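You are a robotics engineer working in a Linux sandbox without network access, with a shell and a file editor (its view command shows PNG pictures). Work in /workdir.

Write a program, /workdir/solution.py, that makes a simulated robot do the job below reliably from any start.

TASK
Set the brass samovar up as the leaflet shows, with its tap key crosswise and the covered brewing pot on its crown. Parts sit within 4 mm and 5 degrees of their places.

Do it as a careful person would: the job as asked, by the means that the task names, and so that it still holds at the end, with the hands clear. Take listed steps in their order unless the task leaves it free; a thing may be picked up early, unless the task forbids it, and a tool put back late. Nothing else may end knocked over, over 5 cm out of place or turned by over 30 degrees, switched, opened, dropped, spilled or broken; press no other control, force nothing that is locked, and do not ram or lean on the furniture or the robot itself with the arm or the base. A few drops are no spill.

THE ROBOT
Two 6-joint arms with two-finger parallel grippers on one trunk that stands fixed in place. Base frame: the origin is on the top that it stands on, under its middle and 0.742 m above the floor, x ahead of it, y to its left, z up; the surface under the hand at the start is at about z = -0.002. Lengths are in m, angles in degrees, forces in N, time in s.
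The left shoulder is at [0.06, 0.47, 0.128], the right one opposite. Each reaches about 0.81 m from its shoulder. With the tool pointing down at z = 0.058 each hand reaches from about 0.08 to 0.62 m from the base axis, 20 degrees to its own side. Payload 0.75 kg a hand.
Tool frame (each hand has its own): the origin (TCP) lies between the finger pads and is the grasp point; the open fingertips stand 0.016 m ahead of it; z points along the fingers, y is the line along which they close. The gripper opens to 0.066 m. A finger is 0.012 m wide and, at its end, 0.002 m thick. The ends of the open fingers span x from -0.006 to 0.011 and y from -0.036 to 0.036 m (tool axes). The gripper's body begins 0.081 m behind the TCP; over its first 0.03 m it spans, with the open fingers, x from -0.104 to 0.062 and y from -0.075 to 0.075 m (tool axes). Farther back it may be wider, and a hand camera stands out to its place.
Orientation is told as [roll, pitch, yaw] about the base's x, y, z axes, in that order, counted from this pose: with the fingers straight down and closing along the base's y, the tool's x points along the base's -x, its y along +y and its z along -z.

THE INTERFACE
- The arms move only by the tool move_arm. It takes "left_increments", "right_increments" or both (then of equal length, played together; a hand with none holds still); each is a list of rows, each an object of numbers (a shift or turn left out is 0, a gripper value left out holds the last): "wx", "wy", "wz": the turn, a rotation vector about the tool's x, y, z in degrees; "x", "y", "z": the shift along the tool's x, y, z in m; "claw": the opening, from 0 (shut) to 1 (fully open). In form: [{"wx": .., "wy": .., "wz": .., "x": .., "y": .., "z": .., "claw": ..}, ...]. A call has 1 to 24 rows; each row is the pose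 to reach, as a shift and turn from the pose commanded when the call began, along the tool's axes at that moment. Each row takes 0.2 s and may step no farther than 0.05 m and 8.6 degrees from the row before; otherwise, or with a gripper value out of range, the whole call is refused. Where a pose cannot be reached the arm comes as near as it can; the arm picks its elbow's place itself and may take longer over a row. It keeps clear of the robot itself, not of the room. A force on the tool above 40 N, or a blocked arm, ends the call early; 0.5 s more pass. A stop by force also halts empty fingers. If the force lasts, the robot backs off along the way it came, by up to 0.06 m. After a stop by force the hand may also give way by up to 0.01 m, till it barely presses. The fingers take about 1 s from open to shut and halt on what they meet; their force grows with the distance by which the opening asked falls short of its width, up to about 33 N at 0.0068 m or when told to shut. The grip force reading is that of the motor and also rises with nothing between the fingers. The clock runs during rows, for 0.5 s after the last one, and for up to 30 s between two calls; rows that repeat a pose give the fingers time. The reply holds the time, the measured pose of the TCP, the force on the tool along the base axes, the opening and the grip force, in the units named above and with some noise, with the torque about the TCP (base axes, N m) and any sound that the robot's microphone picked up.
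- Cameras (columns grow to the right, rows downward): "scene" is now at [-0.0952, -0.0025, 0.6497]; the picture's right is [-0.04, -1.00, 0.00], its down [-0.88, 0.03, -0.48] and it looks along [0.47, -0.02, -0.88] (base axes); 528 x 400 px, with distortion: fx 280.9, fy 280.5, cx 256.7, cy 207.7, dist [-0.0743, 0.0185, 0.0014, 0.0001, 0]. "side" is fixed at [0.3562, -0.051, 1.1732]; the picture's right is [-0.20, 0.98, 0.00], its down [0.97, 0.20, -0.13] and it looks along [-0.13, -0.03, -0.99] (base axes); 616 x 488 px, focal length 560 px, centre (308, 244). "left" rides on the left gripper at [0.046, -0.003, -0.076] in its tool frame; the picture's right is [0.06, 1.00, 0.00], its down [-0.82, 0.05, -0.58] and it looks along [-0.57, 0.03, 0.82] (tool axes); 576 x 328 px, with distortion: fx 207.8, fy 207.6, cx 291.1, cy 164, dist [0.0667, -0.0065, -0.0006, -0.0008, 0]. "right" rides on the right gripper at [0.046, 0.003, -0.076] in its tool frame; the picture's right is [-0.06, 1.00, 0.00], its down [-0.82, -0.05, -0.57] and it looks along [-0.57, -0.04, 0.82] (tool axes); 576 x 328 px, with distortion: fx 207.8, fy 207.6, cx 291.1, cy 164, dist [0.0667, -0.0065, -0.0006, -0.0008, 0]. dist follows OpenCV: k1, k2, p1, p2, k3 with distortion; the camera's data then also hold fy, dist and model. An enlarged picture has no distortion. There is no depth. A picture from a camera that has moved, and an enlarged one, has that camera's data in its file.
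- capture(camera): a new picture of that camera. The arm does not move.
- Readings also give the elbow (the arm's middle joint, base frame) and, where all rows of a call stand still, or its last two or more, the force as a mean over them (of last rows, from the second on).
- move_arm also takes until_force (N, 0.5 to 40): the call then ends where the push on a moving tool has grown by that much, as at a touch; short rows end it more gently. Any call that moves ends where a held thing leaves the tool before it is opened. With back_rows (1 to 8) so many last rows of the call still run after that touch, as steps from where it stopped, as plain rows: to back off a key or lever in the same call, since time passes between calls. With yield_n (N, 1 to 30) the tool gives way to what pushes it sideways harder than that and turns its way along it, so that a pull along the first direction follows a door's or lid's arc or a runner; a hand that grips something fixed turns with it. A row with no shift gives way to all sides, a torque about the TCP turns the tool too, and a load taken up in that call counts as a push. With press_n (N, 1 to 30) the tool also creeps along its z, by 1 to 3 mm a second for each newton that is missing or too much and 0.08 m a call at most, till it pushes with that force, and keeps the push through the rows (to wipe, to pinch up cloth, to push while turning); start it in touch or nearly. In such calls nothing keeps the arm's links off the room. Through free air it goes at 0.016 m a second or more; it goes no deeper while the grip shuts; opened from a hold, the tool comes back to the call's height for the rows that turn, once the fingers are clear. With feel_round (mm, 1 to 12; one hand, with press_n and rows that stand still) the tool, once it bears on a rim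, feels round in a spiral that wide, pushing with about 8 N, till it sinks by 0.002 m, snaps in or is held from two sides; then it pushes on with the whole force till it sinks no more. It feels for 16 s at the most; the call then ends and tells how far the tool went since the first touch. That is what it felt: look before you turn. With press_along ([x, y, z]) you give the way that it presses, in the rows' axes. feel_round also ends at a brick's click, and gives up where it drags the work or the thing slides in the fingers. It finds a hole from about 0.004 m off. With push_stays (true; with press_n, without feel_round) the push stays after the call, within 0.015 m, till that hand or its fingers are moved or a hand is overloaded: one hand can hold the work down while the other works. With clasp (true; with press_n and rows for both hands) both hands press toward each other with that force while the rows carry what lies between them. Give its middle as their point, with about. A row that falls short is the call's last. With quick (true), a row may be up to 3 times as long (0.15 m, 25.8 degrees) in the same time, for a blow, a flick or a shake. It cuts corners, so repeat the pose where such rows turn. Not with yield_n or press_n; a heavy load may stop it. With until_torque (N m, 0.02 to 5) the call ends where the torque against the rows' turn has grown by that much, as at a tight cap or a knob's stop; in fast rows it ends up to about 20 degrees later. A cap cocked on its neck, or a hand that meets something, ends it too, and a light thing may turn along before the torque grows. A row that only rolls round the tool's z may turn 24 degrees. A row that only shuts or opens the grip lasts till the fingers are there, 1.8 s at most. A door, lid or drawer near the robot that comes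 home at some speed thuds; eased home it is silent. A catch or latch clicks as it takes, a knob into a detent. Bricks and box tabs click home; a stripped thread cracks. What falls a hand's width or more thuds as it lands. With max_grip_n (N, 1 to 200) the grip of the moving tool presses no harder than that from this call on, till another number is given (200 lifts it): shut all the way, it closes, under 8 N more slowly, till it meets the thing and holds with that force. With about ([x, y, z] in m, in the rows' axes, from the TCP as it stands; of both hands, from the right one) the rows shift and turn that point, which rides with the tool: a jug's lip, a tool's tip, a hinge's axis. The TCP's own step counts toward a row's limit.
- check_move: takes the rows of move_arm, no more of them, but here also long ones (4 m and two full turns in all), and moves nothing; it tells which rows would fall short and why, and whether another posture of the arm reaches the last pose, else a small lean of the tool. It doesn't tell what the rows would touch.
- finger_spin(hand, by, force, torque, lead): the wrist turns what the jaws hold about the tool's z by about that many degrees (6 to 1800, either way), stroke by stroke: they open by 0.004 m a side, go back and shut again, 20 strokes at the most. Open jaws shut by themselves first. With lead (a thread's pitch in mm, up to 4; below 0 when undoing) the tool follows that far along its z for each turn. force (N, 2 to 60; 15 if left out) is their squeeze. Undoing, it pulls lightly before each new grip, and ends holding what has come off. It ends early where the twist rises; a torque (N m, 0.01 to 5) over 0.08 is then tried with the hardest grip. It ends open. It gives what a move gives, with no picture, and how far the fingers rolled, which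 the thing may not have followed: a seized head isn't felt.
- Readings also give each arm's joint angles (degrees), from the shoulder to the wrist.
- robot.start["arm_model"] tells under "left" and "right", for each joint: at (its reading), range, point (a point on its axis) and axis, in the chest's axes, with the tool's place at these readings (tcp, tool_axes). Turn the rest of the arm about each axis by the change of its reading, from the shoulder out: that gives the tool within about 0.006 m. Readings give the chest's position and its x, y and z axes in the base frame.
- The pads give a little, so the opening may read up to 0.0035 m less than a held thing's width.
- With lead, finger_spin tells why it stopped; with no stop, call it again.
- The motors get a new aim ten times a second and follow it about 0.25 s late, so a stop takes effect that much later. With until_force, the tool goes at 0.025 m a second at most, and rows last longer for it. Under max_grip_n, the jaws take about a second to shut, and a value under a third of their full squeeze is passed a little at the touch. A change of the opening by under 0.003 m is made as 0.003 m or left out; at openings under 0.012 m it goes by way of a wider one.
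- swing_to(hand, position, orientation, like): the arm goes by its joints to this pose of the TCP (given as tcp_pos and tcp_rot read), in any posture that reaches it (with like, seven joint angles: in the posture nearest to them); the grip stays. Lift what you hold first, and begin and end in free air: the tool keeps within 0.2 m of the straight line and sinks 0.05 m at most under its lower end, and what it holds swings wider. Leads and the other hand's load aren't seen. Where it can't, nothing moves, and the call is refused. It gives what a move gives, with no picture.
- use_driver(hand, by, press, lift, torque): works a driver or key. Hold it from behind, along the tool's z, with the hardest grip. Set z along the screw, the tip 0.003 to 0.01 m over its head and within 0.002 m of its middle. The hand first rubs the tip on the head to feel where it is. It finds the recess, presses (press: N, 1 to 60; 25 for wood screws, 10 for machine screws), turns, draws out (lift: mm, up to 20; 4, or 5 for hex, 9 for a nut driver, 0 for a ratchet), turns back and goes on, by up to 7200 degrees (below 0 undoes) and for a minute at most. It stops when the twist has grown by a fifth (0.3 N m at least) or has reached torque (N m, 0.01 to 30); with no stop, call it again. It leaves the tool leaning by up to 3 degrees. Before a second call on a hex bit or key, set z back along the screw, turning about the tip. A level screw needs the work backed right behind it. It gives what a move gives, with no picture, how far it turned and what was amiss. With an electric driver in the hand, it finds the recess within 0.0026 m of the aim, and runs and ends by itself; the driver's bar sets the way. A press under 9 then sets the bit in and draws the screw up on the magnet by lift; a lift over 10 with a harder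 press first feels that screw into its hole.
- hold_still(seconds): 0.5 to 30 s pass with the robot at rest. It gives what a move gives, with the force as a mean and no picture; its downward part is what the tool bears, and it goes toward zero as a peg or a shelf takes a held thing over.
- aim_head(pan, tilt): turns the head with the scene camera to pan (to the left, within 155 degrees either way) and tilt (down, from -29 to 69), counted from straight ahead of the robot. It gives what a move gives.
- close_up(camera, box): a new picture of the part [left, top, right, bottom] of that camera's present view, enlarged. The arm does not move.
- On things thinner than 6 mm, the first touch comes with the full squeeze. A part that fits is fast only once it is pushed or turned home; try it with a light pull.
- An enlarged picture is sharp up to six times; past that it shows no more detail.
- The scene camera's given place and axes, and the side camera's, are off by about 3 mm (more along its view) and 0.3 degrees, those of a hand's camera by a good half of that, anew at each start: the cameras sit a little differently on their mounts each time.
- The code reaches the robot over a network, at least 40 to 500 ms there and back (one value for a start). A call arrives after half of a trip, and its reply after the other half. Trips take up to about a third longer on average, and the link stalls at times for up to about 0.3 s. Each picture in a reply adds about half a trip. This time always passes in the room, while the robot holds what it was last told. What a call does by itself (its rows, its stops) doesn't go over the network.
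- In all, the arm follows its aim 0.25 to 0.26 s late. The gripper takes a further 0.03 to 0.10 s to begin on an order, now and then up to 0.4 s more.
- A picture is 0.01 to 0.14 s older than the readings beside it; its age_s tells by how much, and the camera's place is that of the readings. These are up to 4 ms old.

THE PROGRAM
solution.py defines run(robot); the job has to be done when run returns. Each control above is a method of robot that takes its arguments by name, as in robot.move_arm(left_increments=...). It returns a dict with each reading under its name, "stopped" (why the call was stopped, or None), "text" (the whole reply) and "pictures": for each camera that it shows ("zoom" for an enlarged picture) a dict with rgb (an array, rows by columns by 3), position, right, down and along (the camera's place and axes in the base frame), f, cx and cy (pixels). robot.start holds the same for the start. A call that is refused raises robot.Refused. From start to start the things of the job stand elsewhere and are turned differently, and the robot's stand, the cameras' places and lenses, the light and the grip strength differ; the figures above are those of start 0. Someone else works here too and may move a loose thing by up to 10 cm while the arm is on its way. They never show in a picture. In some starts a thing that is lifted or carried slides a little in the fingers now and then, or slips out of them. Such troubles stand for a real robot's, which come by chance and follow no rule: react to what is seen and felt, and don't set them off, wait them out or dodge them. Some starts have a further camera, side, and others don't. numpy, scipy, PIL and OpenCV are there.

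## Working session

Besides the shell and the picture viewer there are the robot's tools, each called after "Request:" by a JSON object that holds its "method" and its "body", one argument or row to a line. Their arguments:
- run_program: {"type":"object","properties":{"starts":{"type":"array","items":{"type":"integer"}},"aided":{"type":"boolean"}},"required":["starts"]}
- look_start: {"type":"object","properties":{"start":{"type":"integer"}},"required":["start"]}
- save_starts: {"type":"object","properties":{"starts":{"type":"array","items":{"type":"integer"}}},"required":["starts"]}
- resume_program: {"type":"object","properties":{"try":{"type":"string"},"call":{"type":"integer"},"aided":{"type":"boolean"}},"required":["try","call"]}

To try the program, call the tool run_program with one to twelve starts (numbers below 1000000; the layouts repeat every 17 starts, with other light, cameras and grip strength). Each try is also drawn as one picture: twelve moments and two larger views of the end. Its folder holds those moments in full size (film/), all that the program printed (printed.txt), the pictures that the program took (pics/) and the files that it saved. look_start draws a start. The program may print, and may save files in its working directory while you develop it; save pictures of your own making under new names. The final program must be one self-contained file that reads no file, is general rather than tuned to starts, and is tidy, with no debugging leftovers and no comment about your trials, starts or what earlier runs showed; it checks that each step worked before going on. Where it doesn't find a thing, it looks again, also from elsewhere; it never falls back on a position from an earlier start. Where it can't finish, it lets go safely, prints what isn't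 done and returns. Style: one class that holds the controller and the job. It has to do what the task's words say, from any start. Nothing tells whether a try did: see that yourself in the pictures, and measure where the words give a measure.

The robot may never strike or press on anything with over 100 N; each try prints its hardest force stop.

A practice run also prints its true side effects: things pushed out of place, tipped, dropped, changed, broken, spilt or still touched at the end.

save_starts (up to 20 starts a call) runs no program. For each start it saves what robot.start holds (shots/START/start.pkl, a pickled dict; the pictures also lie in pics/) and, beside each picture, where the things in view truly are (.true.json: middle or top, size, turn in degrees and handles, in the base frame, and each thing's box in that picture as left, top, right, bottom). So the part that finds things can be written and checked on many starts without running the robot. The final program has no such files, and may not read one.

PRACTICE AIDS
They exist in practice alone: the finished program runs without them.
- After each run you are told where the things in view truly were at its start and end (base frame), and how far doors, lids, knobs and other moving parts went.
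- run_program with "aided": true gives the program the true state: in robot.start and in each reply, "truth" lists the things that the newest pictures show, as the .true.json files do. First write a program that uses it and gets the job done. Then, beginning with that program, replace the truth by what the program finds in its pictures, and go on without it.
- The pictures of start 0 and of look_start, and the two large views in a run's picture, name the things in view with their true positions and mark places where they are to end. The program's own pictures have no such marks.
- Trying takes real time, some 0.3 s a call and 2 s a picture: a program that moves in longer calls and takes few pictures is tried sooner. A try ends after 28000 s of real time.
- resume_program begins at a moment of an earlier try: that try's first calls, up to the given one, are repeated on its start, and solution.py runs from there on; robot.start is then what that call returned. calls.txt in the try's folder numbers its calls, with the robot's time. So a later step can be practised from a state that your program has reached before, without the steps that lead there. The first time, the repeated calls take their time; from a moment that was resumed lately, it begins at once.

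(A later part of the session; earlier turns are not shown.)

```bash
cd /workdir && cat src/c_vision.py
```

```text
# ---------------------------------------------------------------- pictures

def lens(picture):
    """The camera that took the picture, as an ideal pinhole; T is its pose."""
    u, _, vt = np.linalg.svd(np.c_[picture["right"], picture["down"], picture["along"]])
    dist = picture.get("dist")
    return SimpleNamespace(
        T=pose(u @ vt, picture["position"]), f=np.array([picture["f"], picture.get("fy") or picture["f"]]),
        c=np.array([picture["cx"], picture["cy"]]) - 0.5, size=np.array(picture["rgb"].shape[1::-1]),
        dist=np.zeros(5) if dist is None else np.asarray(dist, float), screens=[], cast=0.0, mask=None)


def make_view(picture):
    view = lens(picture)
    K = np.array([[view.f[0], 0, view.c[0]], [0, view.f[1], view.c[1]], [0, 0, 1]])
    maps = cv2.initUndistortRectifyMap(K, view.dist, None, K, tuple(view.size), cv2.CV_32FC1)
    view.rgb = cv2.remap(np.ascontiguousarray(picture["rgb"]), *maps, cv2.INTER_CUBIC, borderMode=cv2.BORDER_REPLICATE)
    view.log, view.maps = np.log(cv2.GaussianBlur(view.rgb.astype(np.float32), (0, 0), 0.8) + 20), {}
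    return view


def project(view, points):
    p = carry(inverse(view.T), points)
    return p[..., :2] / np.maximum(p[..., 2:], 1e-4) * view.f + view.c


def inside(view, pixels, margin=2):
    return ((pixels >= margin) & (pixels <= view.size - 1 - margin)).all(-1)


def box_around(view, points):
    """The box of the camera's raw picture that holds the points, no smaller than it can enlarge sharply."""
    p = (project(view, points) - view.c) / view.f
    square = np.minimum((p * p).sum(1, keepdims=True), 2.5)
    pixels = np.clip(p * (1 + view.dist[0] * square + view.dist[1] * square ** 2) * view.f + view.c, 0, view.size)
    half = view.size * np.clip((np.ptp(pixels, axis=0) / view.size).max() * 1.1, 1 / 6, 1) / 2
    middle = np.clip((pixels.min(0) + pixels.max(0)) / 2, half, view.size - half)
    return [int(round(v)) for v in (*(middle - half), *(middle + half))]


def unscreened(view, points, screens):
    """The indices of the points that are in the view and behind none of the screens, each a (shape, pose, size)."""
    keep = np.flatnonzero(inside(view, project(view, points)))
    for form, T, size in screens:
        local = carry(inverse(T), np.vstack([points[keep], view.T[:3, 3]])) / (size * MM)
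        keep = keep[~hidden(form, local[:-1], local[-1])]
    return keep


def showing(view, form, T, size, probes, most):
    """The indices of those probes on the shape that can be seen, taken from no more than most of them."""
    some = np.unique(np.linspace(0, len(probes) - 1, min(most, len(probes))).astype(int))
    screens = [(form, T, size)] + [screen for screen in view.screens if screen[0] is not form]
    return some[unscreened(view, carry(T, probes[some] * size * MM), screens)]


def shown_lines(view, form, T, size, most=1200):
    """The shape's lines that show in the view: their points in space, pixels and unit normals in the picture."""
    points, tangents, probes = outline(form, carry(inverse(T), view.T[:3, 3]) / (size * MM))
    keep = showing(view, form, T, size, probes, most)
    world, tangents = carry(T, points[keep] * size * MM), tangents[keep] @ T[:3, :3].T
    keep = abs((tangents * unit(world - view.T[:3, 3])).sum(1)) < 0.94
    world, tangents = world[keep], tangents[keep]
    pixels = project(view, world)
    along = unit(project(view, world + 1e-4 * tangents) - pixels)
    return world, pixels, np.c_[-along[:, 1], along[:, 0]]


def shown_skin(view, form, T, size, most=300):
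    """The pixels of the shape's surface in the view, and the colour that each should have."""
    skin = form.skin[form.skin[:, 6] != OTHER]
    facing = unit(carry(inverse(T), view.T[:3, 3]) / (size * MM) - skin[:, :3])
    skin = skin[(facing * skin[:, 3:6]).sum(1) > 0.3]
    skin = skin[showing(view, form, T, size, skin[:, :3] + 0.3 * skin[:, 3:6], most)]
    return project(view, carry(T, skin[:, :3] * size * MM)), skin[:, 6].astype(int)


def find_edges(view, pixels, normals, reach):
    """For each line point, the signed distance to the likeliest edge of its direction, and that edge's clearness."""
    n = int(np.ceil(reach)) + 2
    steps = np.arange(-n, n + 1, dtype=np.float32)
    along = np.c_[normals[:, 1], -normals[:, 0]]
    strips = []
    for side in (-2, -1, 0, 1, 2):
        at = (pixels + side * along)[:, None] + steps[:, None] * normals[:, None]
        strips.append(cv2.remap(view.log, at.astype(np.float32), None, cv2.INTER_LINEAR, borderMode=cv2.BORDER_REPLICATE))
    strip = sum(strips) / 5
    across = np.linalg.norm(strip[:, 2:] - strip[:, :-2], axis=2) / 2
    lengthwise = np.linalg.norm(strips[4] + strips[3] - strips[1] - strips[0], axis=2)[:, 1:-1] / 6
    before, here, after = across[:, :-2], across[:, 1:-1], across[:, 2:]
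    peak = (here >= before) & (here > after) & (lengthwise[:, 1:-1] < 0.45 * here)
    offset = steps[2:-2] + 0.5 * (before - after) / np.minimum(before + after - 2 * here, -1e-9) * peak
    clear = peak * here ** 2 / (here ** 2 + 0.03 ** 2)
    best = (clear * np.exp(-2 * (offset / reach) ** 2)).argmax(1)
    rows = np.arange(len(pixels))
    return offset[rows, best], clear[rows, best]


def fit(view, form, T, size, covariance):
    """Fits the shape's lines to the view's edges; covariance is that of the shift, turn and size to begin with.

    The result holds the pose and size, what the picture alone tells of them (information, and its pull away
    from them), and match: the share of the lines that lie on an edge.
    """
    found = SimpleNamespace(T=T, size=size, match=0.0, lines=0)
    stiffness, step = np.linalg.inv(covariance), np.zeros(7)
    for r in (10, 8, 8, 6, 6, 4, 4, 3, 3, 2, 2, 2, 2):
        found.T, found.size = nudged(found.T, step), found.size + step[6]
        world, pixels, normals = shown_lines(view, form, found.T, found.size)
        if len(world) < 20:
            return SimpleNamespace(T=T, size=size, match=0.0, lines=0, information=np.zeros((7, 7)), pull=np.zeros(7))
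        offset, clear = find_edges(view, pixels, normals, r)
        p, lever = carry(inverse(view.T), world), world - found.T[:3, 3]
        n = normals * view.f / p[:, 2:]
        slope = np.c_[n, -(n * p[:, :2]).sum(1) / p[:, 2]] @ view.T[:3, :3].T
        J = np.c_[slope, np.cross(lever, slope), (slope * lever).sum(1) / found.size]
        variance = 0.5 ** 2 + (0.2 * MM * view.f[0] / p[:, 2]) ** 2
        weight = clear / (1 + (offset / (0.4 * r)) ** 2) ** 2 / variance * min(0.25, 40 / len(world))
        found.information, found.pull = J.T @ (J * weight[:, None]), J.T @ (offset * weight)
        step = np.linalg.solve(found.information + stiffness, found.pull + stiffness @ np.r_[gap(T, found.T), size - found.size])
    found.match, found.lines = float((np.minimum(2 * clear, 1) * np.exp(-(offset / 1.6) ** 4)).mean()), len(world)
    return found


def support(view, form, T, size):
    """By how many the shape's lines that lie on an edge outnumber those that do not."""
    _, pixels, normals = shown_lines(view, form, T, size, most=3000)
    if not len(pixels):
        return 0.0
    offset, clear = find_edges(view, pixels, normals, 4)
    return float((np.minimum(3 * clear, 1) * np.exp(-(offset / 3) ** 2) - 0.35).sum())


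def warmth(log):
    return log[..., 0] - log[..., 2]


def surface(view, pixels):
    """Whether the patch that those pixels span is free of edges, and whether it has the colour of wood."""
    patch = cv2.fillConvexPoly(np.zeros(view.log.shape[:2], np.uint8), cv2.convexHull(np.int32(pixels)), 1) > 0
    smooth = cv2.GaussianBlur(view.log, (0, 0), 1.2)
    steepness = np.sqrt(sum(np.square(slope).sum(2) for slope in np.gradient(smooth, axis=(0, 1))))
    return (steepness[patch] > 0.025).sum() < 20, np.median(warmth(smooth[patch])) - view.cast > 0.25


def likeness_maps(view, level):
    """How well each pixel of the view, halved level / 2 times, suits an edge in eight directions and four colours."""
    if level not in view.maps:
        rgb = cv2.resize(view.rgb, None, fx=2 ** (-level / 2), fy=2 ** (-level / 2), interpolation=cv2.INTER_AREA)
        log = np.log(cv2.GaussianBlur(rgb.astype(np.float32), (0, 0), 0.6) + 20)
        gx, gy = (cv2.Sobel(log, cv2.CV_32F, *order, scale=0.125) for order in ((1, 0), (0, 1)))
        xx, yy, xy = (gx * gx).sum(2), (gy * gy).sum(2), (gx * gy).sum(2)
        energy, twice = np.hypot(xx - yy, 2 * xy), np.arctan2(2 * xy, xx - yy)
        clear = energy / (energy + 0.03 ** 2 + 0.3 * cv2.dilate(energy, np.ones((3, 3))))
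        maps = []
        for k in range(8):
            fits = cv2.GaussianBlur(clear * np.exp(4 * (np.cos(twice - k * np.pi / 4) - 1)), (0, 0), 0.7)
            fits = (fits + cv2.dilate(fits, np.ones((3, 3)))) / 2
            maps.append(fits - 0.5 * cv2.blur(fits, (15, 15)))
        warm, light = warmth(log) - view.cast, log.mean(2) - np.percentile(log.mean(2), 60)
        colours = [(warm - 0.25) / 0.4, np.minimum((0.4 - abs(warm)) / 0.2, (light + 0.5) / 0.6),
                   (-0.05 - warm) / 0.3, np.minimum(-light / 0.6, (0.6 - warm) / 0.3)]
        view.maps[level] = np.float32(maps + [np.clip(colour, 0, 1) for colour in colours])
        if view.mask is not None:
            view.maps[level] *= cv2.resize(view.mask, warm.shape[::-1])
    return view.maps[level]


def slide(maps, layers, pixels, reach):
    """The mean of maps[layer] over the pixels, for each shift of all of them by up to reach."""
    total = np.zeros((2 * reach + 1, 2 * reach + 1), np.float32)
    for layer, (x, y) in zip(layers.tolist(), (np.round(pixels).astype(int) - reach).tolist()):
        x0, y0 = max(x, 0), max(y, 0)
        part = maps[layer, y0:max(y + 2 * reach + 1, 0), x0:max(x + 2 * reach + 1, 0)]
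        total[y0 - y:y0 - y + part.shape[0], x0 - x:x0 - x + part.shape[1]] += part
    return total / max(len(pixels), 1)


def best_shift(view, form, T, size, within, radius=50):
    """Slides the shape's lines and colours over the view, reduced till the shape's radius is that many pixels.

    Gives the best score and the pose that goes with that shift.
    """
    depth = carry(inverse(view.T) @ T, form.middle * size * MM)[2]
    _, pixels, normals = shown_lines(view, form, T, size, most=300)
    if depth < 0.03 or len(pixels) < 15:
        return 0.0, T
    level = int(np.clip(round(2 * np.log2(form.radius * size * MM * view.f[0] / depth / radius)), 0, 8))
    maps, k = likeness_maps(view, level), 2 ** (-level / 2)
    reach = int(np.clip(within * k * view.f[0] / depth, 2, 120))
    layers = np.round(np.arctan2(normals[:, 1], normals[:, 0]) * 8 / np.pi).astype(int) % 8
    scores = slide(maps, layers, (pixels + 0.5) * k - 0.5, reach).clip(0)
    pixels, colours = shown_skin(view, form, T, size, most=150)
    tints = [slide(maps, 8 + colours[colours == c], (pixels[colours == c] + 0.5) * k - 0.5, reach)
             for c in range(OTHER) if (colours == c).sum() >= 3]
    scores *= np.prod(0.1 + 0.9 * np.array(tints), axis=0) ** (1 / len(tints)) if tints else 0.1
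    row, column = np.unravel_index(scores.argmax(), scores.shape)
    shift = view.T[:3, :2] @ ((np.array([column, row]) - reach) / (k * view.f)) * depth
    return float(scores.max()), nudged(T, np.r_[shift, 0, 0, 0])


def widest(covariance):
    return np.sqrt(np.linalg.eigvalsh(covariance).max())


def fits(view, form, T, size, doubt):
    """Fits of the shape begun from T, and from the likeliest other poses that the doubt allows."""
    turning = widest(doubt[3:6, 3:6])
    within = 3 * widest(doubt[:3, :3]) + turning * form.radius * MM + 0.004
    ray = unit(T[:3, 3] - view.T[:3, 3])
    count = int(min(6 * turning / DEG + 500 * np.sqrt(doubt[6, 6]), 48))
    starts = []
    for step in (np.zeros(7), *np.random.default_rng(0).multivariate_normal(np.zeros(7), doubt, count)):
        start = nudged(T, np.r_[ray * (ray @ step[:3]), step[3:6]])
        starts.append((*best_shift(view, form, start, size + step[6], within), size + step[6]))
    starts = sorted(starts, key=lambda start: -start[0])[:1 + count // 14]
    found = [fit(view, form, start, scale, 2 * doubt) for _, start, scale in [(0, T, size), *starts]]
    for option in found:
        option.match *= min(option.lines / (0.6 * max(other.lines + 1 for other in found)), 1)
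    return found


def masked(view, screens, height):
    """The view, blank wherever the screens hide the level at that height."""
    pixels = np.stack(np.meshgrid(*[np.linspace(3, n - 4, n // 5) for n in view.size]), -1)
    rays = np.c_[((pixels - view.c) / view.f).reshape(-1, 2), np.ones(pixels[..., 0].size)] @ view.T[:3, :3].T
    points = view.T[:3, 3] + rays * (view.T[2, 3] - height) / np.maximum(-rays[:, 2:], 0.05)
    mask = np.isin(np.arange(len(points)), unscreened(view, points, screens)).reshape(pixels.shape[:2])
    return SimpleNamespace(**dict(vars(view), screens=[], maps={}, mask=np.float32(mask)))
```

```bash
cd /workdir && cat src/d_arm.py src/e_task.py
```

```text
# ---------------------------------------------------------------- arms

TOOL_DOWN = np.diag([-1.0, 1, -1])
FRICTION = np.array([0.29, 0.46, 0.48, 0.14, 0.11, 0.22]) * DEG
SOFTNESS = np.array([0, 1.35, 1.35, 7, 7, 0]) * DEG


def about(axis, angles):
    """Turns about the y (1) or z (2) axis for an array of angles."""
    i, j = (2, 0) if axis == 1 else (0, 1)
    R = np.zeros(np.shape(angles) + (3, 3))
    R[..., axis, axis] = 1
    R[..., i, i] = R[..., j, j] = np.cos(angles)
    R[..., j, i] = np.sin(angles)
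    R[..., i, j] = -np.sin(angles)
    return R


def make_arm(hand, start):
    """The arm's measures. Its six joint angles q are counted so that both arms follow the same formulas."""
    model, moving = start["arm_model"][hand], [0, 1, 3, 4, 5, 6]
    points = np.array(model["point"])
    sign = np.sign(model["axis"][0][2]) ** np.array([1, 0, 0, 1, 0, 1])
    limits = np.sort(np.array(model["range"])[moving] * sign[:, None], axis=1)
    upper = about(2, -model["at"][0] * sign[0] * DEG) @ (points[3] - points[1])
    return SimpleNamespace(
        low=np.maximum(limits[:, 0] + 8, [-150, -55, 28, -140, 14, -170]) * DEG,
        high=np.minimum(limits[:, 1] - 5, [150, 90, 150, 140, 130, 170]) * DEG, slack=np.zeros(6),
        shoulder=points[1] + np.round(start["chest position"], 3), upper=np.linalg.norm(upper),
        crook=np.arctan2(upper[0], upper[2]) - model["at"][1] * DEG, fore=np.linalg.norm(points[5] - points[3]),
        tool=np.linalg.norm(model["tcp"] - points[5]))


def links(arm, q):
    """The poses of the upper arm, the forearm and the tool for joint angles q (one row or many)."""
    q = np.asarray(q, float)
    upper, fore, tool = np.tile(np.eye(4), (3,) + q.shape[:-1] + (1, 1))
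    upper[..., :3, :3], upper[..., :3, 3] = about(2, q[..., 0]) @ about(1, q[..., 1]), arm.shoulder
    fore[..., :3, :3] = upper[..., :3, :3] @ about(1, q[..., 2])
    fore[..., :3, 3] = arm.shoulder + arm.upper * upper[..., :3, :3] @ about(1, arm.crook)[:, 2]
    tool[..., :3, :3] = fore[..., :3, :3] @ about(2, q[..., 3]) @ about(1, q[..., 4]) @ about(2, q[..., 5])
    tool[..., :3, 3] = fore[..., :3, 3] + arm.fore * fore[..., :3, 2] + arm.tool * tool[..., :3, 2]
    return upper, fore, tool


def tool_pose(arm, q):
    return links(arm, q)[2]


def joints_for(arm, T):
    """Joint angles for the tool poses T with the elbow up and the wrist bent down; NaN where out of reach."""
    v = T[..., :3, 3] - arm.tool * T[..., :3, 2] - arm.shoulder
    out, length = np.hypot(v[..., 0], v[..., 1]), np.linalg.norm(v, axis=-1)
    with np.errstate(invalid="ignore"):
        at_shoulder = np.arccos((arm.upper ** 2 + length ** 2 - arm.fore ** 2) / (2 * arm.upper * length))
        at_wrist = np.arccos((arm.fore ** 2 + length ** 2 - arm.upper ** 2) / (2 * arm.fore * length))
    waist, lean = np.arctan2(v[..., 1], v[..., 0]), np.arctan2(out, v[..., 2])
    shoulder, fore = lean - at_shoulder - arm.crook, lean + at_wrist
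    W = np.swapaxes(about(2, waist) @ about(1, fore), -1, -2) @ T[..., :3, :3]
    return np.stack([waist, shoulder, fore - shoulder, np.arctan2(W[..., 1, 2], W[..., 0, 2]),
                     np.arccos(np.clip(W[..., 2, 2], -1, 1)), np.arctan2(W[..., 2, 1], -W[..., 2, 0])], axis=-1)


def lag(arm, q, slack):
    """How far the command must lead the joints: they sag under the arm's weight and trail by their friction."""
    _, fore, tool = links(arm, q + 1e-3 * np.eye(7, 6))
    energy = 0.8 * fore[:, 2, 3] + 1.3 * tool[:, 2, 3] - 0.92 * arm.tool * tool[:, 2, 2]
    return SOFTNESS * (energy[:6] - energy[6]) / 1e-3 + FRICTION * slack


def strain(arm, q):
    """A cost that grows as the joints near their limits, and is infinite beyond them."""
    room = np.nan_to_num(np.minimum(q - arm.low, arm.high - q), nan=-1.0)
    cost = (np.maximum(1 - room / (np.array([20, 15, 20, 70, 20, 20]) * DEG), 0) ** 2).sum(-1)
    return np.where((room > 0).all(-1), 2 * cost, np.inf)


def between(arm, a, b, length, turn_by):
    """Joint angles from a on to b, in steps that move the tool by no more than that length and that turn."""
    poses = tool_pose(arm, np.linspace(a, b, 9))
    steps = np.array([gap(A, B) for A, B in zip(poses[1:], poses)])
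    count = 8 * max(np.linalg.norm(steps[:, :3], axis=1).max() / length, np.linalg.norm(steps[:, 3:], axis=1).max() / turn_by)
    return np.linspace(a, b, int(count) + 2)[1:]


def raised(T, height):
    return pose(None, height * Z) @ T


def backed(T, length):
    return T @ pose(None, -length * Z)


def tilted(facing, tilt):
    """The tool's turn with the fingers tilted from straight down towards that heading."""
    return about(2, facing) @ about(1, -np.asarray(tilt)) @ TOOL_DOWN


# ---------------------------------------------------------------- the parts

HANDS = ("left", "right")
HEADINGS, TILTS = np.arange(0, 360, 15) * DEG, np.arange(-170, 181, 10) * DEG
PAD = np.array([3.3, 0, 10]) * MM
OPEN = 66
STAND_OFF = 0.07
HOVER = 0.04
PRESS = 0.009

# In the leaflet's order, in mm at the nominal size. seat: the part's place in the samovar's frame. on: what guides
# it there. follows: by what share it goes with that guide's play. entry: how far above its seat the guide begins.
# slack: how far off its seat it is left. turns: in how many ways it fits. grip: the height at which it is held.
# widths: its width there, for a hand that faces along its x and for one that faces along its y.
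# lies: its tilt when it has fallen over.
PARTS = dict(
    key=SimpleNamespace(seat=(0, -108, 68), on="samovar", entry=22, slack=3, turns=2, grip=43, widths=(5, 30), lies=101),
    lid=SimpleNamespace(seat=(0, 0, 173), on="samovar", entry=36, slack=3, turns=2, grip=29, widths=(53, 53), lies=0),
    crown=SimpleNamespace(seat=(0, 0, 208), on="samovar", entry=18, slack=3, turns=24, grip=15, widths=(52, 52), lies=84),
    pot=SimpleNamespace(seat=(0, 0, 243), on="crown", follows=0.4, entry=7, slack=1.8, turns=1, grip=62.5, widths=(49, 49),
                        lies=0),
    cover=SimpleNamespace(seat=(0, 0, 302), on="pot", follows=0.9, entry=7, slack=3, turns=24, grip=23, widths=(15, 15),
                          lies=135))
THINGS = ("samovar", "leaflet", "lid", "pot", "crown", "cover", "key", "peg")
BOARD = 0.009
PATCHES = np.array(list(product((0.1, 0.42), (0, 0.36, -0.36), [0])))


def crowding(clearance):
    return (0.006 / clearance) ** 2 + 0.01 / clearance if clearance > 0.0025 else np.inf


@lru_cache(None)
def grasps(name, size):
    """The part's grasps by heading and tilt: the tool's poses in its frame, the openings in mm, and costs."""
    part = PARTS[name]
    poses = np.tile(np.eye(4), (len(HEADINGS), len(TILTS), 1, 1))
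    poses[..., :3, :3] = tilted(HEADINGS[:, None], TILTS[None])
    poses[..., :3, 3] = part.grip * size * MM * Z - poses[..., :3, :3] @ PAD
    quarter = HEADINGS / (np.pi / 2)
    widths = np.array(part.widths)[np.round(quarter).astype(int) % 2] * size
    openings = np.minimum(widths + 17, OPEN).astype(int)
    allowed = (part.widths[0] == part.widths[1]) | np.isclose(quarter, np.round(quarter))
    costs, points = np.full(poses.shape[:2], np.inf), corners_of(SHAPES[name], np.eye(4), size)
    for i, j in product(np.flatnonzero(allowed), range(len(TILTS))):
        gaps = [distance(hand_shape(openings[i]), backed(poses[i, j], back), points, 0.02) for back in (0, 0.012, 0.025)]
        costs[i, j] = 0.4 * crowding(min(gaps)) + (widths[i] > min(widths))
    return SimpleNamespace(poses=poses, openings=np.tile(openings[:, None], len(TILTS)), costs=costs)


def grasp_poses(name, T, size):
    """The tool's poses at the grasps of the part at T, raised where the fingertips would touch what it rests on."""
    options = grasps(name, round(size, 2))
    poses = T @ options.poses
    up = poses[..., 2, :3]
    tips = poses[..., 2, 3] + (up @ [3.3, 0, 15.5] - 4.7 * abs(up[..., 0]) - options.openings / 2 * abs(up[..., 1])) * MM
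    poses[..., 2, 3] += np.clip(corners_of(SHAPES[name], T, size)[:, 2].min() + 0.001 - tips, 0, 0.0035)
    return poses


@lru_cache(None)
def wrapping(name, size):
    """A full-size block around the part."""
    directions = unit([d for d in product((-1, 0, 1), repeat=3) if any(d)])
    hull = SHAPES[name].hull * size
    return SimpleNamespace(blocks=[np.c_[directions, -(hull @ directions.T).max(0)]], hull=hull[::10],
                           middle=SHAPES[name].middle * size, radius=SHAPES[name].radius * size)


def resting(name, R, spot, size):
    """The thing's pose when it is turned by R and has its middle above that spot of the table."""
    form = SHAPES[name]
    middle, lowest = R @ form.middle, (form.hull @ R[2]).min()
    if name == "samovar":
        lowest = 0
    return pose(R, spot - np.array([middle[0], middle[1], lowest]) * size * MM)


@lru_cache(None)
def attitudes(name):
    """The turns in which the thing may rest."""
    rests = dict(samovar={0: range(0, 360, 20)}, leaflet={0: range(-130, -49, 8)}, lid={0: range(0, 180, 20)},
                 key={0: range(0, 180, 20), 101: range(0, 360, 12)}, crown={0: [0], 84: range(0, 360, 30)},
                 pot={0: range(0, 360, 20)}, peg={0: [0]},
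                 cover={0: [0], 25: range(0, 360, 45), 135: range(0, 360, 30)})
    return [about(2, yaw * DEG) @ turn(X * tilt * DEG) for tilt, yaws in rests[name].items() for yaw in yaws]


def sightings(view, name, size, spots, within, radius):
    """Poses in which the view may show the thing resting near those spots, with their scores, the likeliest first."""
    form, eye, found = SHAPES[name], view.T[:3, 3], []
    for spot, R in product(spots, attitudes(name)):
        T = resting(name, R, spot, size)
        share = inside(view, project(view, corners_of(form, T, size)[::20])).mean()
        if share > 0.4:
            score, S = best_shift(view, form, T, size, within, radius)
            ray = carry(S, form.middle * size * MM) - eye
            found.append((score * share, nudged(S, np.r_[ray * (T[2, 3] - S[2, 3]) / min(ray[2], -1e-3), 0, 0, 0])))
    return sorted(found, key=lambda sighting: -sighting[0])


def square(middle, half, count=2):
    """A level grid of points that reaches so far from the middle."""
    return middle + np.array(list(product(np.linspace(-half, half, count), np.linspace(-half, half, count), [0])))
```

```bash
cd /workdir && cat src/f_job.py
```

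```text
# ---------------------------------------------------------------- the job

# The estimate holds six numbers for each of these: the error of a pose, or the offsets of an arm's joints.
CAMERAS = ("scene", "side", *HANDS)
SLOTS = {name: slice(6 * i, 6 * i + 6) for i, name in enumerate(
    [*THINGS, "fingers", *[camera + " camera" for camera in CAMERAS], *[hand + " arm" for hand in HANDS]])}
SIZE = 6 * len(SLOTS)
JOINT_ERRORS = np.array([0.8, 0.7, 0.7, 2.5, 2.5, 2.5]) * DEG


def spread(shift, turn_by, upright=False):
    """Expected errors of a pose in mm and degrees; an upright thing keeps its height and does not tilt."""
    return np.r_[[shift * MM] * 3, [turn_by * DEG] * 3] * ([1, 1, 0, 0, 0, 1] if upright else 1)


class SamovarJob:
    """Sets the samovar up. A step that goes wrong raises RuntimeError, and is begun anew from what is then seen."""

    def __init__(self, robot):
        self.robot, self.reading, self.q = robot, {}, {}
        self.arms = {hand: make_arm(hand, robot.start) for hand in HANDS}
        self.anchors, self.holders, self.grasps, self.ways_out = {}, {}, {}, {}
        self.lenses, self.mounts, self.casts, self.kept_views = {}, {}, {}, {}
        self.misgivings = {name: np.zeros((len(HANDS), len(HEADINGS), len(TILTS))) for name in PARTS}
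        self.seatings = dict.fromkeys(PARTS, 0)
        self.missing = {name: [] for name in THINGS}
        errors = np.zeros(SIZE + 1)
        errors[SIZE], errors[SLOTS["samovar"]][2] = 0.05, 0.004
        for camera in CAMERAS:
            errors[SLOTS[camera + " camera"]] = spread(2, 0.2) if camera in HANDS else spread(4, 0.35)
        for hand in HANDS:
            errors[SLOTS[hand + " arm"]] = JOINT_ERRORS
        self.state, self.covariance = np.zeros(SIZE + 1), np.diag(errors ** 2)
        self.take_in(robot.start)

    # ------------------------------------------------------------ what is known

    def take_in(self, reply):
        self.reading.update(reply)
        for hand, arm in self.arms.items():
            R = Rotation.from_euler("xyz", self.reading[hand + "_tcp_rot"], degrees=True).as_matrix() @ TOOL_DOWN
            q = joints_for(arm, pose(R, self.reading[hand + "_tcp_pos"]))
            moved = abs(q - self.q.get(hand, q)).max()
            self.widen(hand + " arm", np.array([0.04, 0.05, 0.05, 0.15, 0.15, 0.15]) * DEG * np.sqrt(min(moved / 0.3, 1)))
            self.q[hand] = q
        for camera, picture in (reply.get("pictures") or {}).items():
            if camera in CAMERAS:
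                self.lenses[camera] = lens(picture)
                self.mounts[camera] = self.mounted(camera, self.lenses[camera].T)
        return reply

    def mounted(self, camera, T):
        return inverse(tool_pose(self.arms[camera], self.q[camera])) @ T if camera in HANDS else T

    def widen(self, slot, errors):
        self.covariance[SLOTS[slot], SLOTS[slot]] += np.diag(np.square(errors))

    def where(self, name, state=None):
        """The true pose of a hand's tool or of a thing, as far as it is known."""
        state = self.state if state is None else state
        if name in HANDS:
            return tool_pose(self.arms[name], self.q[name] + state[SLOTS[name + " arm"]])
        T = nudged(self.anchors[name], state[SLOTS[name]])
        return self.where(self.holders[name], state) @ T if self.holders[name] else T

    def eye(self, camera, state=None):
        state = self.state if state is None else state
        T = self.mounts[camera] @ nudged(np.eye(4), state[SLOTS[camera + " camera"]])
        return self.where(camera, state) @ T if camera in HANDS else T

    def size(self, name="samovar"):
        return 1.0 if name in ("leaflet", "fingers") else 1 + self.state[SIZE]

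    def corners(self, name):
        return corners_of(SHAPES[name], self.where(name), self.size(name))

    def middle(self, name):
        return carry(self.where(name), SHAPES[name].middle * self.size(name) * MM)

    def table(self):
        return self.where("samovar")[2, 3] if "samovar" in self.anchors else -0.003

    def suppose(self, name, T, errors, holder=None):
        """Takes the thing to be at T within those errors, and to move with its holder from now on."""
        if name != "samovar":
            self.covariance[SLOTS[name]] = self.covariance[:, SLOTS[name]] = 0
        self.anchors[name], self.holders[name] = inverse(self.where(holder)) @ T if holder else T, holder
        self.state[SLOTS[name]] = 0
        self.widen(name, errors)

    def held(self, hand):
        return next((name for name in PARTS if self.holders.get(name) == hand), None)

    def opening(self, hand):
        return round(self.reading[hand + "_grip_width"] / MM)

    def place(self, name):
        """The pose in which the part belongs on the samovar."""
        return self.where("samovar") @ pose(None, np.array(PARTS[name].seat) * self.size() * MM)

    def seat(self, name):
        """The part's place, shifted some way towards the part that guides it, for that has play of its own."""
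        part, T = PARTS[name], self.place(name)
        if part.on == "samovar":
            return T
        below = self.where(part.on) @ pose(None, (part.seat[2] - PARTS[part.on].seat[2]) * self.size() * MM * Z)
        return nudged(T, np.r_[below[:3, 3] - T[:3, 3], turn_of(swing(T[:3, 2], below[:3, 2]))] * part.follows)

    def misfit(self, name, goal):
        """How far the part is from that pose, as a length and an angle."""
        part, T = PARTS[name], inverse(goal) @ self.where(name)
        twist = wrap(heading(T[:3, 0]), 2 * np.pi / part.turns) if part.turns < 3 else 0
        return np.linalg.norm(T[:3, 3]), np.hypot(angle(T[:3, 2], Z), twist)

    def bodies(self, hand, q=None, opening=None):
        """The arm's shapes with their poses, at its present or at other true joint angles."""
        q = self.q[hand] + self.state[SLOTS[hand + " arm"]] if q is None else q
        forms = SHAPES["upper_arm"], SHAPES["forearm"], hand_shape(self.opening(hand) if opening is None else opening)
        return list(zip(forms, links(self.arms[hand], q)))

    def screens(self, hands=HANDS, without=()):
        """All that is known to stand in the room, each as (shape, pose, size)."""
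        return ([(SHAPES["stand"], np.eye(4), 1.0)] + [(*body, 1.0) for hand in hands for body in self.bodies(hand)]
                + [(SHAPES[name], self.where(name), self.size(name)) for name in self.anchors if name not in without])

    # ------------------------------------------------------------ seeing

    def posed(self, view, camera):
        view.camera, view.T, view.screens = camera, self.eye(camera), self.screens()
        view.cast = self.casts.get(camera, 0.0)
        return view

    def turn_head(self, point):
        """Turns the head to the point, if the scene camera rides on it and has the point near its picture's rim."""
        view = self.posed(self.lenses["scene"], "scene")
        if "head pan, tilt" in self.reading and not inside(view, project(view, point), margin=0.15 * view.size[1]):
            ray = point - view.T[:3, 3]
            tilt = np.arctan2(-ray[2], np.hypot(*ray[:2]))
            self.take_in(self.robot.aim_head(pan=heading(ray) / DEG, tilt=float(np.clip(tilt / DEG, 0, 68))))
            self.take_in(self.robot.capture(camera="scene"))
            self.widen("scene camera", spread(0.3, 0.05))

    def picture(self, camera, points):
        """A new picture of the points, enlarged as far as they allow."""
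        frame = box_around(self.posed(self.lenses[camera], camera), points)
        view = make_view(self.take_in(self.robot.close_up(camera=camera, box=frame))["pictures"]["zoom"])
        self.mounts[camera] = self.mounted(camera, view.T)
        return self.posed(view, camera)

    def doubt(self, camera, name):
        """How the thing's pose and size, as that camera sees them, go with the estimate, and their covariance."""
        eye, T, radius = self.eye(camera), self.where(name), SHAPES[name].radius
        slopes = np.zeros((7, SIZE + 1))
        slopes[6, SIZE] = name not in ("leaflet", "fingers")
        for i in np.flatnonzero(np.diag(self.covariance)[:SIZE]):
            state = self.state + 1e-4 * (np.arange(SIZE + 1) == i)
            slopes[:6, i] = gap(eye @ inverse(self.eye(camera, state)) @ self.where(name, state), T) / 1e-4
        flaw = 2 if name in ("leaflet", "peg") else 0.25
        flaws = np.r_[spread(flaw, flaw / radius / DEG), 0.8 * flaw / radius]
        return slopes, slopes @ self.covariance @ slopes.T + np.diag(flaws ** 2)

    def observe(self, view, name):
        """Fits the thing in the view near where it is supposed to be, and takes that in. Gives how well it shows."""
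        view, T, size = self.posed(view, view.camera), self.where(name), self.size(name)
        if name == "fingers":
            view.screens = []
        slopes, doubt = self.doubt(view.camera, name)
        options = fits(view, SHAPES[name], T, size, doubt)
        for found in options:
            noise = np.linalg.inv(found.information + np.diag(np.r_[spread(50, 60), 0.5] ** -2))
            found.surprise = np.r_[gap(found.T, T), found.size - size] + noise @ found.pull
            found.weights = np.linalg.inv(doubt + noise)
            found.odd = found.surprise @ found.weights @ found.surprise
        best = max(options, key=lambda found: found.match - 0.002 * min(found.odd, 50))
        self.note("fit", view, name, best)
        if best.match < np.interp(widest(doubt[:3, :3]), (0.002, 0.006), (0.55, 0.65)) or best.odd > 40:
            return 0.0
        gain = self.covariance @ slopes.T @ best.weights
        self.state += gain @ best.surprise
        self.covariance -= gain @ slopes @ self.covariance
        self.covariance = (self.covariance + self.covariance.T) / 2
        self.note("fit", view, name, best, True)
        return best.match

    def note(self, *arguments):
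        pass

    def share_in_view(self, view, name):
        """The share of the thing's lines that show in the view."""
        thing = SHAPES[name], self.where(name), self.size(name)
        bare = SimpleNamespace(T=view.T, f=np.ones(2), c=np.full(2, 1e6), size=np.full(2, 2e6), screens=[])
        return len(shown_lines(view, *thing, most=300)[0]) / max(len(shown_lines(bare, *thing, most=300)[0]), 1)

    def viewers(self, name, first=None):
        """The cameras that have the thing in view, each with the share of it that shows, in the order of their use."""
        shares = {camera: self.share_in_view(self.posed(view, camera), name) for camera, view in self.lenses.items()}
        order = sorted(shares, key=lambda camera: 0.3 * (camera in HANDS) - shares[camera] - 2 * (camera == first))
        return {camera: shares[camera] for camera in order if shares[camera] > 0.2}

    def close_up(self, camera, name, *neighbours):
        """A picture of the thing with room for its doubt, and with what is near it of its neighbours."""
        middle, points = self.middle(name), self.corners(name)[::7]
        for others in map(self.corners, neighbours):
            points = np.vstack([points, others[np.linalg.norm(others - middle, axis=1) < 0.2][::7]])
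        margin = 0.008 + 2.5 * widest(self.doubt(camera, name)[1][:3, :3])
        return self.picture(camera, points + margin * unit(points - middle))

    def look(self, name, *neighbours, first=None, enough=1):
        """Looks at the thing and its neighbours with one camera after another, till enough have shown it.

        Gives the cameras that showed it, and those that should have done so but did not.
        """
        self.turn_head(self.middle(name))
        shown, missed = [], []
        for camera, share in self.viewers(name, first).items():
            if len(shown) < enough:
                view = self.close_up(camera, name, *neighbours)
                for other in reversed(neighbours):
                    if self.share_in_view(view, other) > (0.1 if other == "samovar" else 0.3):
                        self.observe(view, other)
                if self.observe(view, name):
                    shown.append(camera)
                elif share > 0.4:
                    missed.append(camera)
        return shown, missed

    def calibrate(self):
        """Finds each hand camera's place against its own fingers, and each camera's colour cast from the table."""
        spots = np.array(list(product(np.arange(0, 0.56, 0.03), np.arange(-0.45, 0.46, 0.03), [0])))
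        for camera, picture in self.robot.start["pictures"].items():
            view = self.posed(make_view(picture), camera)
            columns, rows = project(view, spots[unscreened(view, spots, view.screens)]).astype(int).T
            colours = view.log[rows, columns] if len(rows) > 30 else view.log.reshape(-1, 3)
            self.casts[camera] = np.percentile(warmth(colours[colours.mean(1) >= np.percentile(colours.mean(1), 30)]), 30)
            if camera in HANDS and self.opening(camera) >= OPEN - 1:
                self.suppose("fingers", self.where(camera), spread(0.2, 0.1), holder=camera)
                self.observe(view, "fingers")
                del self.anchors["fingers"]

    # ------------------------------------------------------------ moving

    def move(self, hand, rows, **options):
        self.kept_views.clear()
        reply = self.take_in(self.robot.move_arm(**{hand + "_increments": rows}, **options))
        if reply["stopped"]:
            raise RuntimeError(f"the {hand} arm was stopped ({reply['stopped']})")

    def grip(self, hand, opening):
        self.move(hand, [{"claw": opening / OPEN}])

    def command(self, hand, commands):
        """Shifts the arm's command as from the first of these joint angles through all the others."""
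        origin, *poses = tool_pose(self.arms[hand], commands)
        steps = [gap(inverse(origin) @ T, np.eye(4)) / [1, 1, 1, DEG, DEG, DEG] for T in poses]
        self.move(hand, [dict(zip(("x", "y", "z", "wx", "wy", "wz"), step.tolist())) for step in steps])

    def follow(self, hand, path, past_friction=True):
        """Runs the arm through these true joint angles."""
        arm, path = self.arms[hand], [q - self.state[SLOTS[hand + " arm"]] for q in path]
        while path:
            mark = self.q[hand]
            commands = [mark + lag(arm, mark, arm.slack)]
            while path and len(commands) < 20:
                q = path.pop(0)
                moving = (abs(q - mark) > 0.05 * DEG) & past_friction
                arm.slack, mark = np.where(moving, np.sign(q - mark), arm.slack), np.where(moving, q, mark)
                commands += list(between(arm, commands[-1], q + lag(arm, q, arm.slack), 0.047, 8 * DEG))
            self.command(hand, commands)

    def glide(self, hand, T, pace=0.012, past_friction=True):
        """Moves the tool to T along a straight line, by about pace in a row."""
        arm, start = self.arms[hand], self.where(hand)
        step = gap(T, start)
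        count = int(np.linalg.norm(step * [1, 1, 1, 0.17, 0.17, 0.17]) / pace) + 1
        path = joints_for(arm, np.array([nudged(start, step * (i + 1) / count) for i in range(count)]))
        if not ((path > arm.low - 6 * DEG) & (path < arm.high + 6 * DEG)).all():
            raise RuntimeError(f"the {hand} arm cannot reach")
        self.follow(hand, path, past_friction)

    def trim(self, hand, T, within):
        """Corrects the tool's place with the three big joints till it is that near to T, or twice that in height."""
        arm = self.arms[hand]
        for _ in range(8):
            error, q = gap(T, self.where(hand))[:3], self.q[hand]
            if np.linalg.norm(error * [1, 1, 0.5]) < within:
                return
            places = tool_pose(arm, q + 1e-4 * np.eye(4, 6, -1))[:, :3, 3]
            step = np.r_[np.linalg.solve((places[1:] - places[0]).T / 1e-4, error), 0, 0, 0]
            before, arm.slack = arm.slack, np.where(abs(step) > 0.04 * DEG, np.sign(step), arm.slack)
            self.command(hand, np.linspace(q, q + step + 0.7 * FRICTION * (arm.slack - before), 6))
            if np.linalg.norm(gap(T, self.where(hand))[:3]) > np.linalg.norm(error) + 0.006:
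                return

    def room(self, hand, without=()):
        """What this hand must keep clear of: points, and the corners of the space over the table."""
        others = [other for other in HANDS if other != hand]
        points = np.vstack([corners_of(*screen) for screen in self.screens(others, (self.held(hand), *without))])
        points = points[np.unique(np.round(points / 0.004), axis=0, return_index=True)[1]]
        floor = self.table() + 0.01 if "samovar" in self.anchors else 0.24
        return SimpleNamespace(points=points, low=np.array([-0.25, -0.7, floor]),
                               high=np.array([max(points[:, 0].max() + 0.02, 0.58), 0.7, 1.0]))

    def clearance(self, hand, q, opening, room, load=()):
        """How near the arm comes to anything at these true joint angles; load holds shapes in the tool's frame."""
        upper, fore, (form, tool) = self.bodies(hand, q, opening)
        carried = [(form, tool)] + [(shape, tool @ T) for shape, T in load]
        own = np.vstack([corners_of(*upper), corners_of(*fore)[fore[0].hull[:, 2] < 200]])
        corners = np.vstack([corners_of(*body) for body in carried])
        corners[:len(form.hull), 2] += 0.018 * (form.hull[:, 2] > -20)
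        return min(*[distance(*body, room.points) for body in (upper, fore, *carried)], distance(form, tool, own),
                   (corners - room.low).min(), (room.high - corners).min())

    def stations(self, hand, q):
        """Postures above this one, from which the arm may swing over to elsewhere."""
        arm, T = self.arms[hand], tool_pose(self.arms[hand], q)
        inward = -unit((T[:3, 3] - arm.shoulder) * [1, 1, 0])
        options = joints_for(arm, np.array([pose(None, up * Z + pull * inward) @ T for up, pull in
                                            product((0.06, 0.12, 0.19, 0.26, 0.33), (0, 0.07, 0.15))]))
        folded = np.array([[q[0] / DEG, -20, 85, 0, bend, 0] for bend in (60, 100)]) * DEG
        return [q, *options[np.isfinite(strain(arm, options))], *folded]

    def route(self, hand, T):
        """A free way to T in three legs: up, over and down. It passes above the samovar's height where it can."""
        arm, room, name, opening = self.arms[hand], self.room(hand), self.held(hand), self.opening(hand)
        start, goal = self.q[hand] + self.state[SLOTS[hand + " arm"]], joints_for(arm, T)
        if not np.isfinite(goal).all():
            raise RuntimeError(f"the {hand} arm cannot reach")
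        load = [(wrapping(name, round(self.size(), 2)), inverse(self.where(hand)) @ self.where(name))] if name else []
        least = min(0.015, *[self.clearance(hand, q, opening, room, load) - 0.002 for q in (start, goal)])
        centre = self.where("samovar")[:2, 3] if "samovar" in self.anchors else np.array([0.3, 0])
        near = np.linalg.norm(room.points[:, :2] - centre, axis=1) < 0.03
        height = max(0.24, room.points[near, 2].max(initial=0)) + 0.04 + (PARTS[name].grip * MM if name else 0)
        ups, downs = self.stations(hand, start), self.stations(hand, goal)
        nodes = ups + downs

        @lru_cache(None)
        def length(a, b):
            p = tool_pose(arm, np.linspace(nodes[a], nodes[b], 12))[:, :3, 3]
            low = np.clip((height - p[1:, 2]) / 0.05, 0, 1) * (np.linalg.norm(p[1:, :2] - centre, axis=1) < 0.33)
            steps = np.diff(p, axis=0)
            return (np.linalg.norm(steps, axis=1) + 4 * low * np.hypot(*steps.T[:2])).sum() + 0.05 * abs(nodes[a] - nodes[b]).max()

        @lru_cache(None)
        def risk(a, b):
            total = 0.0
            for q in between(arm, nodes[a], nodes[b], 0.025, 8 * DEG) if a != b else ():
                free = self.clearance(hand, q, opening, room, load)
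                if free < least:
                    return np.inf
                total += 0.08 * max(1 - free / 0.05, 0) ** 2
            return total

        ways = [[(0, a), (a, b), (b, len(ups))] for a in range(len(ups)) for b in range(len(ups), len(nodes))]
        best, lowest = None, np.inf
        for cost, way in sorted((sum(length(*leg) for leg in way), way) for way in ways):
            for leg in way[::2] + way[1:2]:
                cost += risk(*leg) if cost < lowest else 0
            if cost < lowest:
                best, lowest = way, cost
        if best is None:
            raise RuntimeError(f"the {hand} arm finds no free way")
        return [list(between(arm, nodes[a], nodes[b], 0.028, 6 * DEG)) if a != b else [] for a, b in best]

    def travel(self, hand, T, watched=()):
        """Takes the hand through free air to T. Before it goes down, it sees that the watched things have stayed."""
        up, over, down = self.route(hand, T)
        self.follow(hand, up + over)
        for name in watched if down else ():
            self.check(name)
        self.follow(hand, down)

    def park(self, *hands):
        """Puts the hands beside the work, with their cameras facing the middle of the table."""
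        for hand in hands:
            side = np.sign(self.arms[hand].shoulder[1])
            T = pose(tilted(-side * 75 * DEG, 25 * DEG), (0.24, side * 0.43, 0.35))
            if np.linalg.norm(gap(T, self.where(hand)) * [1, 1, 1, 0.2, 0.2, 0.2]) > 0.04:
                self.travel(hand, T)
            if not self.held(hand) and self.opening(hand) < OPEN - 1:
                self.grip(hand, OPEN)

    def hover(self, hand, point):
        """Holds the hand's camera high over the point. Gives whether it can."""
        arm, room = self.arms[hand], self.room(hand)
        poses = np.array([pose(tilted(facing, tilt * DEG), point * [1, 1, 0]) @ pose(None, (0.05, 0, -0.37))
                          for facing, tilt in product(HEADINGS, range(0, 41, 10))])
        costs = [strain(arm, q) + crowding(self.clearance(hand, q, OPEN, room) - 0.03) if strain(arm, q) < np.inf else np.inf
                 for q in joints_for(arm, poses)]
        if min(costs) < np.inf:
            self.travel(hand, poses[np.argmin(costs)])
        return min(costs) < np.inf
```

```bash
cd /workdir && cat src/g_find.py
```

```text
    # ------------------------------------------------------------ finding

    def confirm(self, name, enough=1):
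        """Looks for the thing at and ever farther about its supposed pose. If it is gone, it counts as missing."""
        for errors in (spread(0, 0), spread(3, 5, name not in PARTS), spread(8, 12, name not in PARTS)):
            self.widen(name, errors)
            shown, missed = self.look(name, enough=enough)
            if shown or not missed:
                return
        self.lose(name)

    def lose(self, name):
        self.missing[name] = [self.middle(name)]
        if name != "samovar":
            del self.anchors[name], self.holders[name]

    def check(self, name):
        """Gives up the step under way if the thing is no longer where it was."""
        before = self.middle(name)
        self.confirm(name)
        if name in self.missing or np.linalg.norm(self.middle(name) - before) > 0.012:
            raise RuntimeError(f"the {name} is no longer where it was")

    def others(self, name):
        """The screens but for the thing and what sits on it."""
        return self.screens(without=[name, *[part for part in PARTS if self.holders.get(part) == name]])

    def examine(self, camera, name, T, spot):
        """Takes a close look at a sighting and keeps the attitude that suits all cameras best, if it is the thing."""
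        points = corners_of(SHAPES[name], T, self.size(name))
        within = 0.015 + 0.15 * SHAPES[name].radius * MM
        views, poses = [self.picture(camera, points + within * unit(points - points.mean(0)))], []
        views[0].screens = self.others(name)
        for _, S in sightings(views[0], name, self.size(name), [spot], within, 50):
            if len(poses) < 4 and all(np.linalg.norm(gap(S, other)[3:]) > 35 * DEG for other in poses):
                poses.append(S)
        known = deepcopy((self.state, self.covariance, self.anchors, self.holders))

        def trial(S):
            self.state, self.covariance, self.anchors, self.holders = deepcopy(known)
            errors = spread(10, 10, upright=name not in PARTS)
            errors[2] = 0.006 * (name != "samovar")
            self.suppose(name, S, errors)
            matches = [self.observe(view, name) for view in views]
            shares = [self.share_in_view(view, name) for view in views]
            return np.dot(matches, shares) / max(sum(shares), 0.45)

        matches = [trial(S) for S in poses]
        self.note("examined", name, camera, spot, matches)
        if max(matches, default=0) > 0.7:
            trial(poses[np.argmax(matches)])
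            views += [self.close_up(other, name) for other in self.viewers(name) if other != camera]
            if trial(max((S for S, match in zip(poses, matches) if match > max(matches) - 0.12), key=trial)) > 0.38:
                return True
        self.state, self.covariance, self.anchors, self.holders = known
        return False

    def scan(self, camera, name, patches):
        """Seeks the thing on the patches of the table that lie about those points. Gives whether it is there."""
        form, found = SHAPES[name], []
        level, margin = self.table() + BOARD / 2 * (name != "samovar"), 0.05 if form.radius < 100 else 0.2
        for x, y, _ in patches:
            middle, label = np.array([x, y, level]), (camera, x, y, margin)
            spots = square(middle, 0.135, 4)
            if label not in self.kept_views:
                if camera == "scene":
                    self.turn_head(middle)
                view = self.posed(self.lenses[camera], camera)
                if len(unscreened(view, spots + margin * Z, self.others(name))) < 2:
                    continue
                frame = np.vstack([square(middle, 0.18 + margin), square(middle + margin * Z, 0.18)])
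                self.kept_views[label] = self.picture(camera, frame)
            view = masked(self.kept_views[label], self.others(name), level + 0.3 * margin)
            found += sightings(view, name, self.size(name), spots, 0.06, 30)
        tried = []
        for score, T in sorted(found, key=lambda sighting: -sighting[0]):
            spot = np.r_[carry(T, form.middle * self.size(name) * MM)[:2], level]
            if score > 0.06 and len(tried) < 3 and all(np.linalg.norm(spot - other) > 0.04 for other in tried):
                tried.append(spot)
                self.turn_head(carry(T, form.middle * MM))
                if self.examine(camera, name, T, spot):
                    return True
        return False

    def outlooks(self, near, thorough):
        """Yields cameras and the patches to seek on: with the arms as they stand, parked, and at last over the table."""
        cameras = sorted(self.lenses, key=CAMERAS.index)
        yield from product(cameras, [near])
        self.park(*HANDS)
        yield from product(cameras, [PATCHES])
        for patch, hand in product([*near, *PATCHES], HANDS) if thorough else ():
            if self.hover(hand, patch):
                yield hand, [patch]
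                yield "scene", near or [self.arms[hand].shoulder + 0.25 * X]
                self.park(hand)

    def locate(self, name, needed=True):
        """Sees the thing where it was, or else finds it anew."""
        if name in self.anchors and name not in self.missing:
            self.confirm(name, enough=1 + needed)
        if name in self.missing:
            if any(self.scan(camera, name, patches) for camera, patches in self.outlooks(self.missing[name], needed)):
                self.note("found", name)
                del self.missing[name]
            elif needed:
                raise RuntimeError(f"the {name} is nowhere to be seen")
            elif name not in PARTS:
                del self.missing[name]
```

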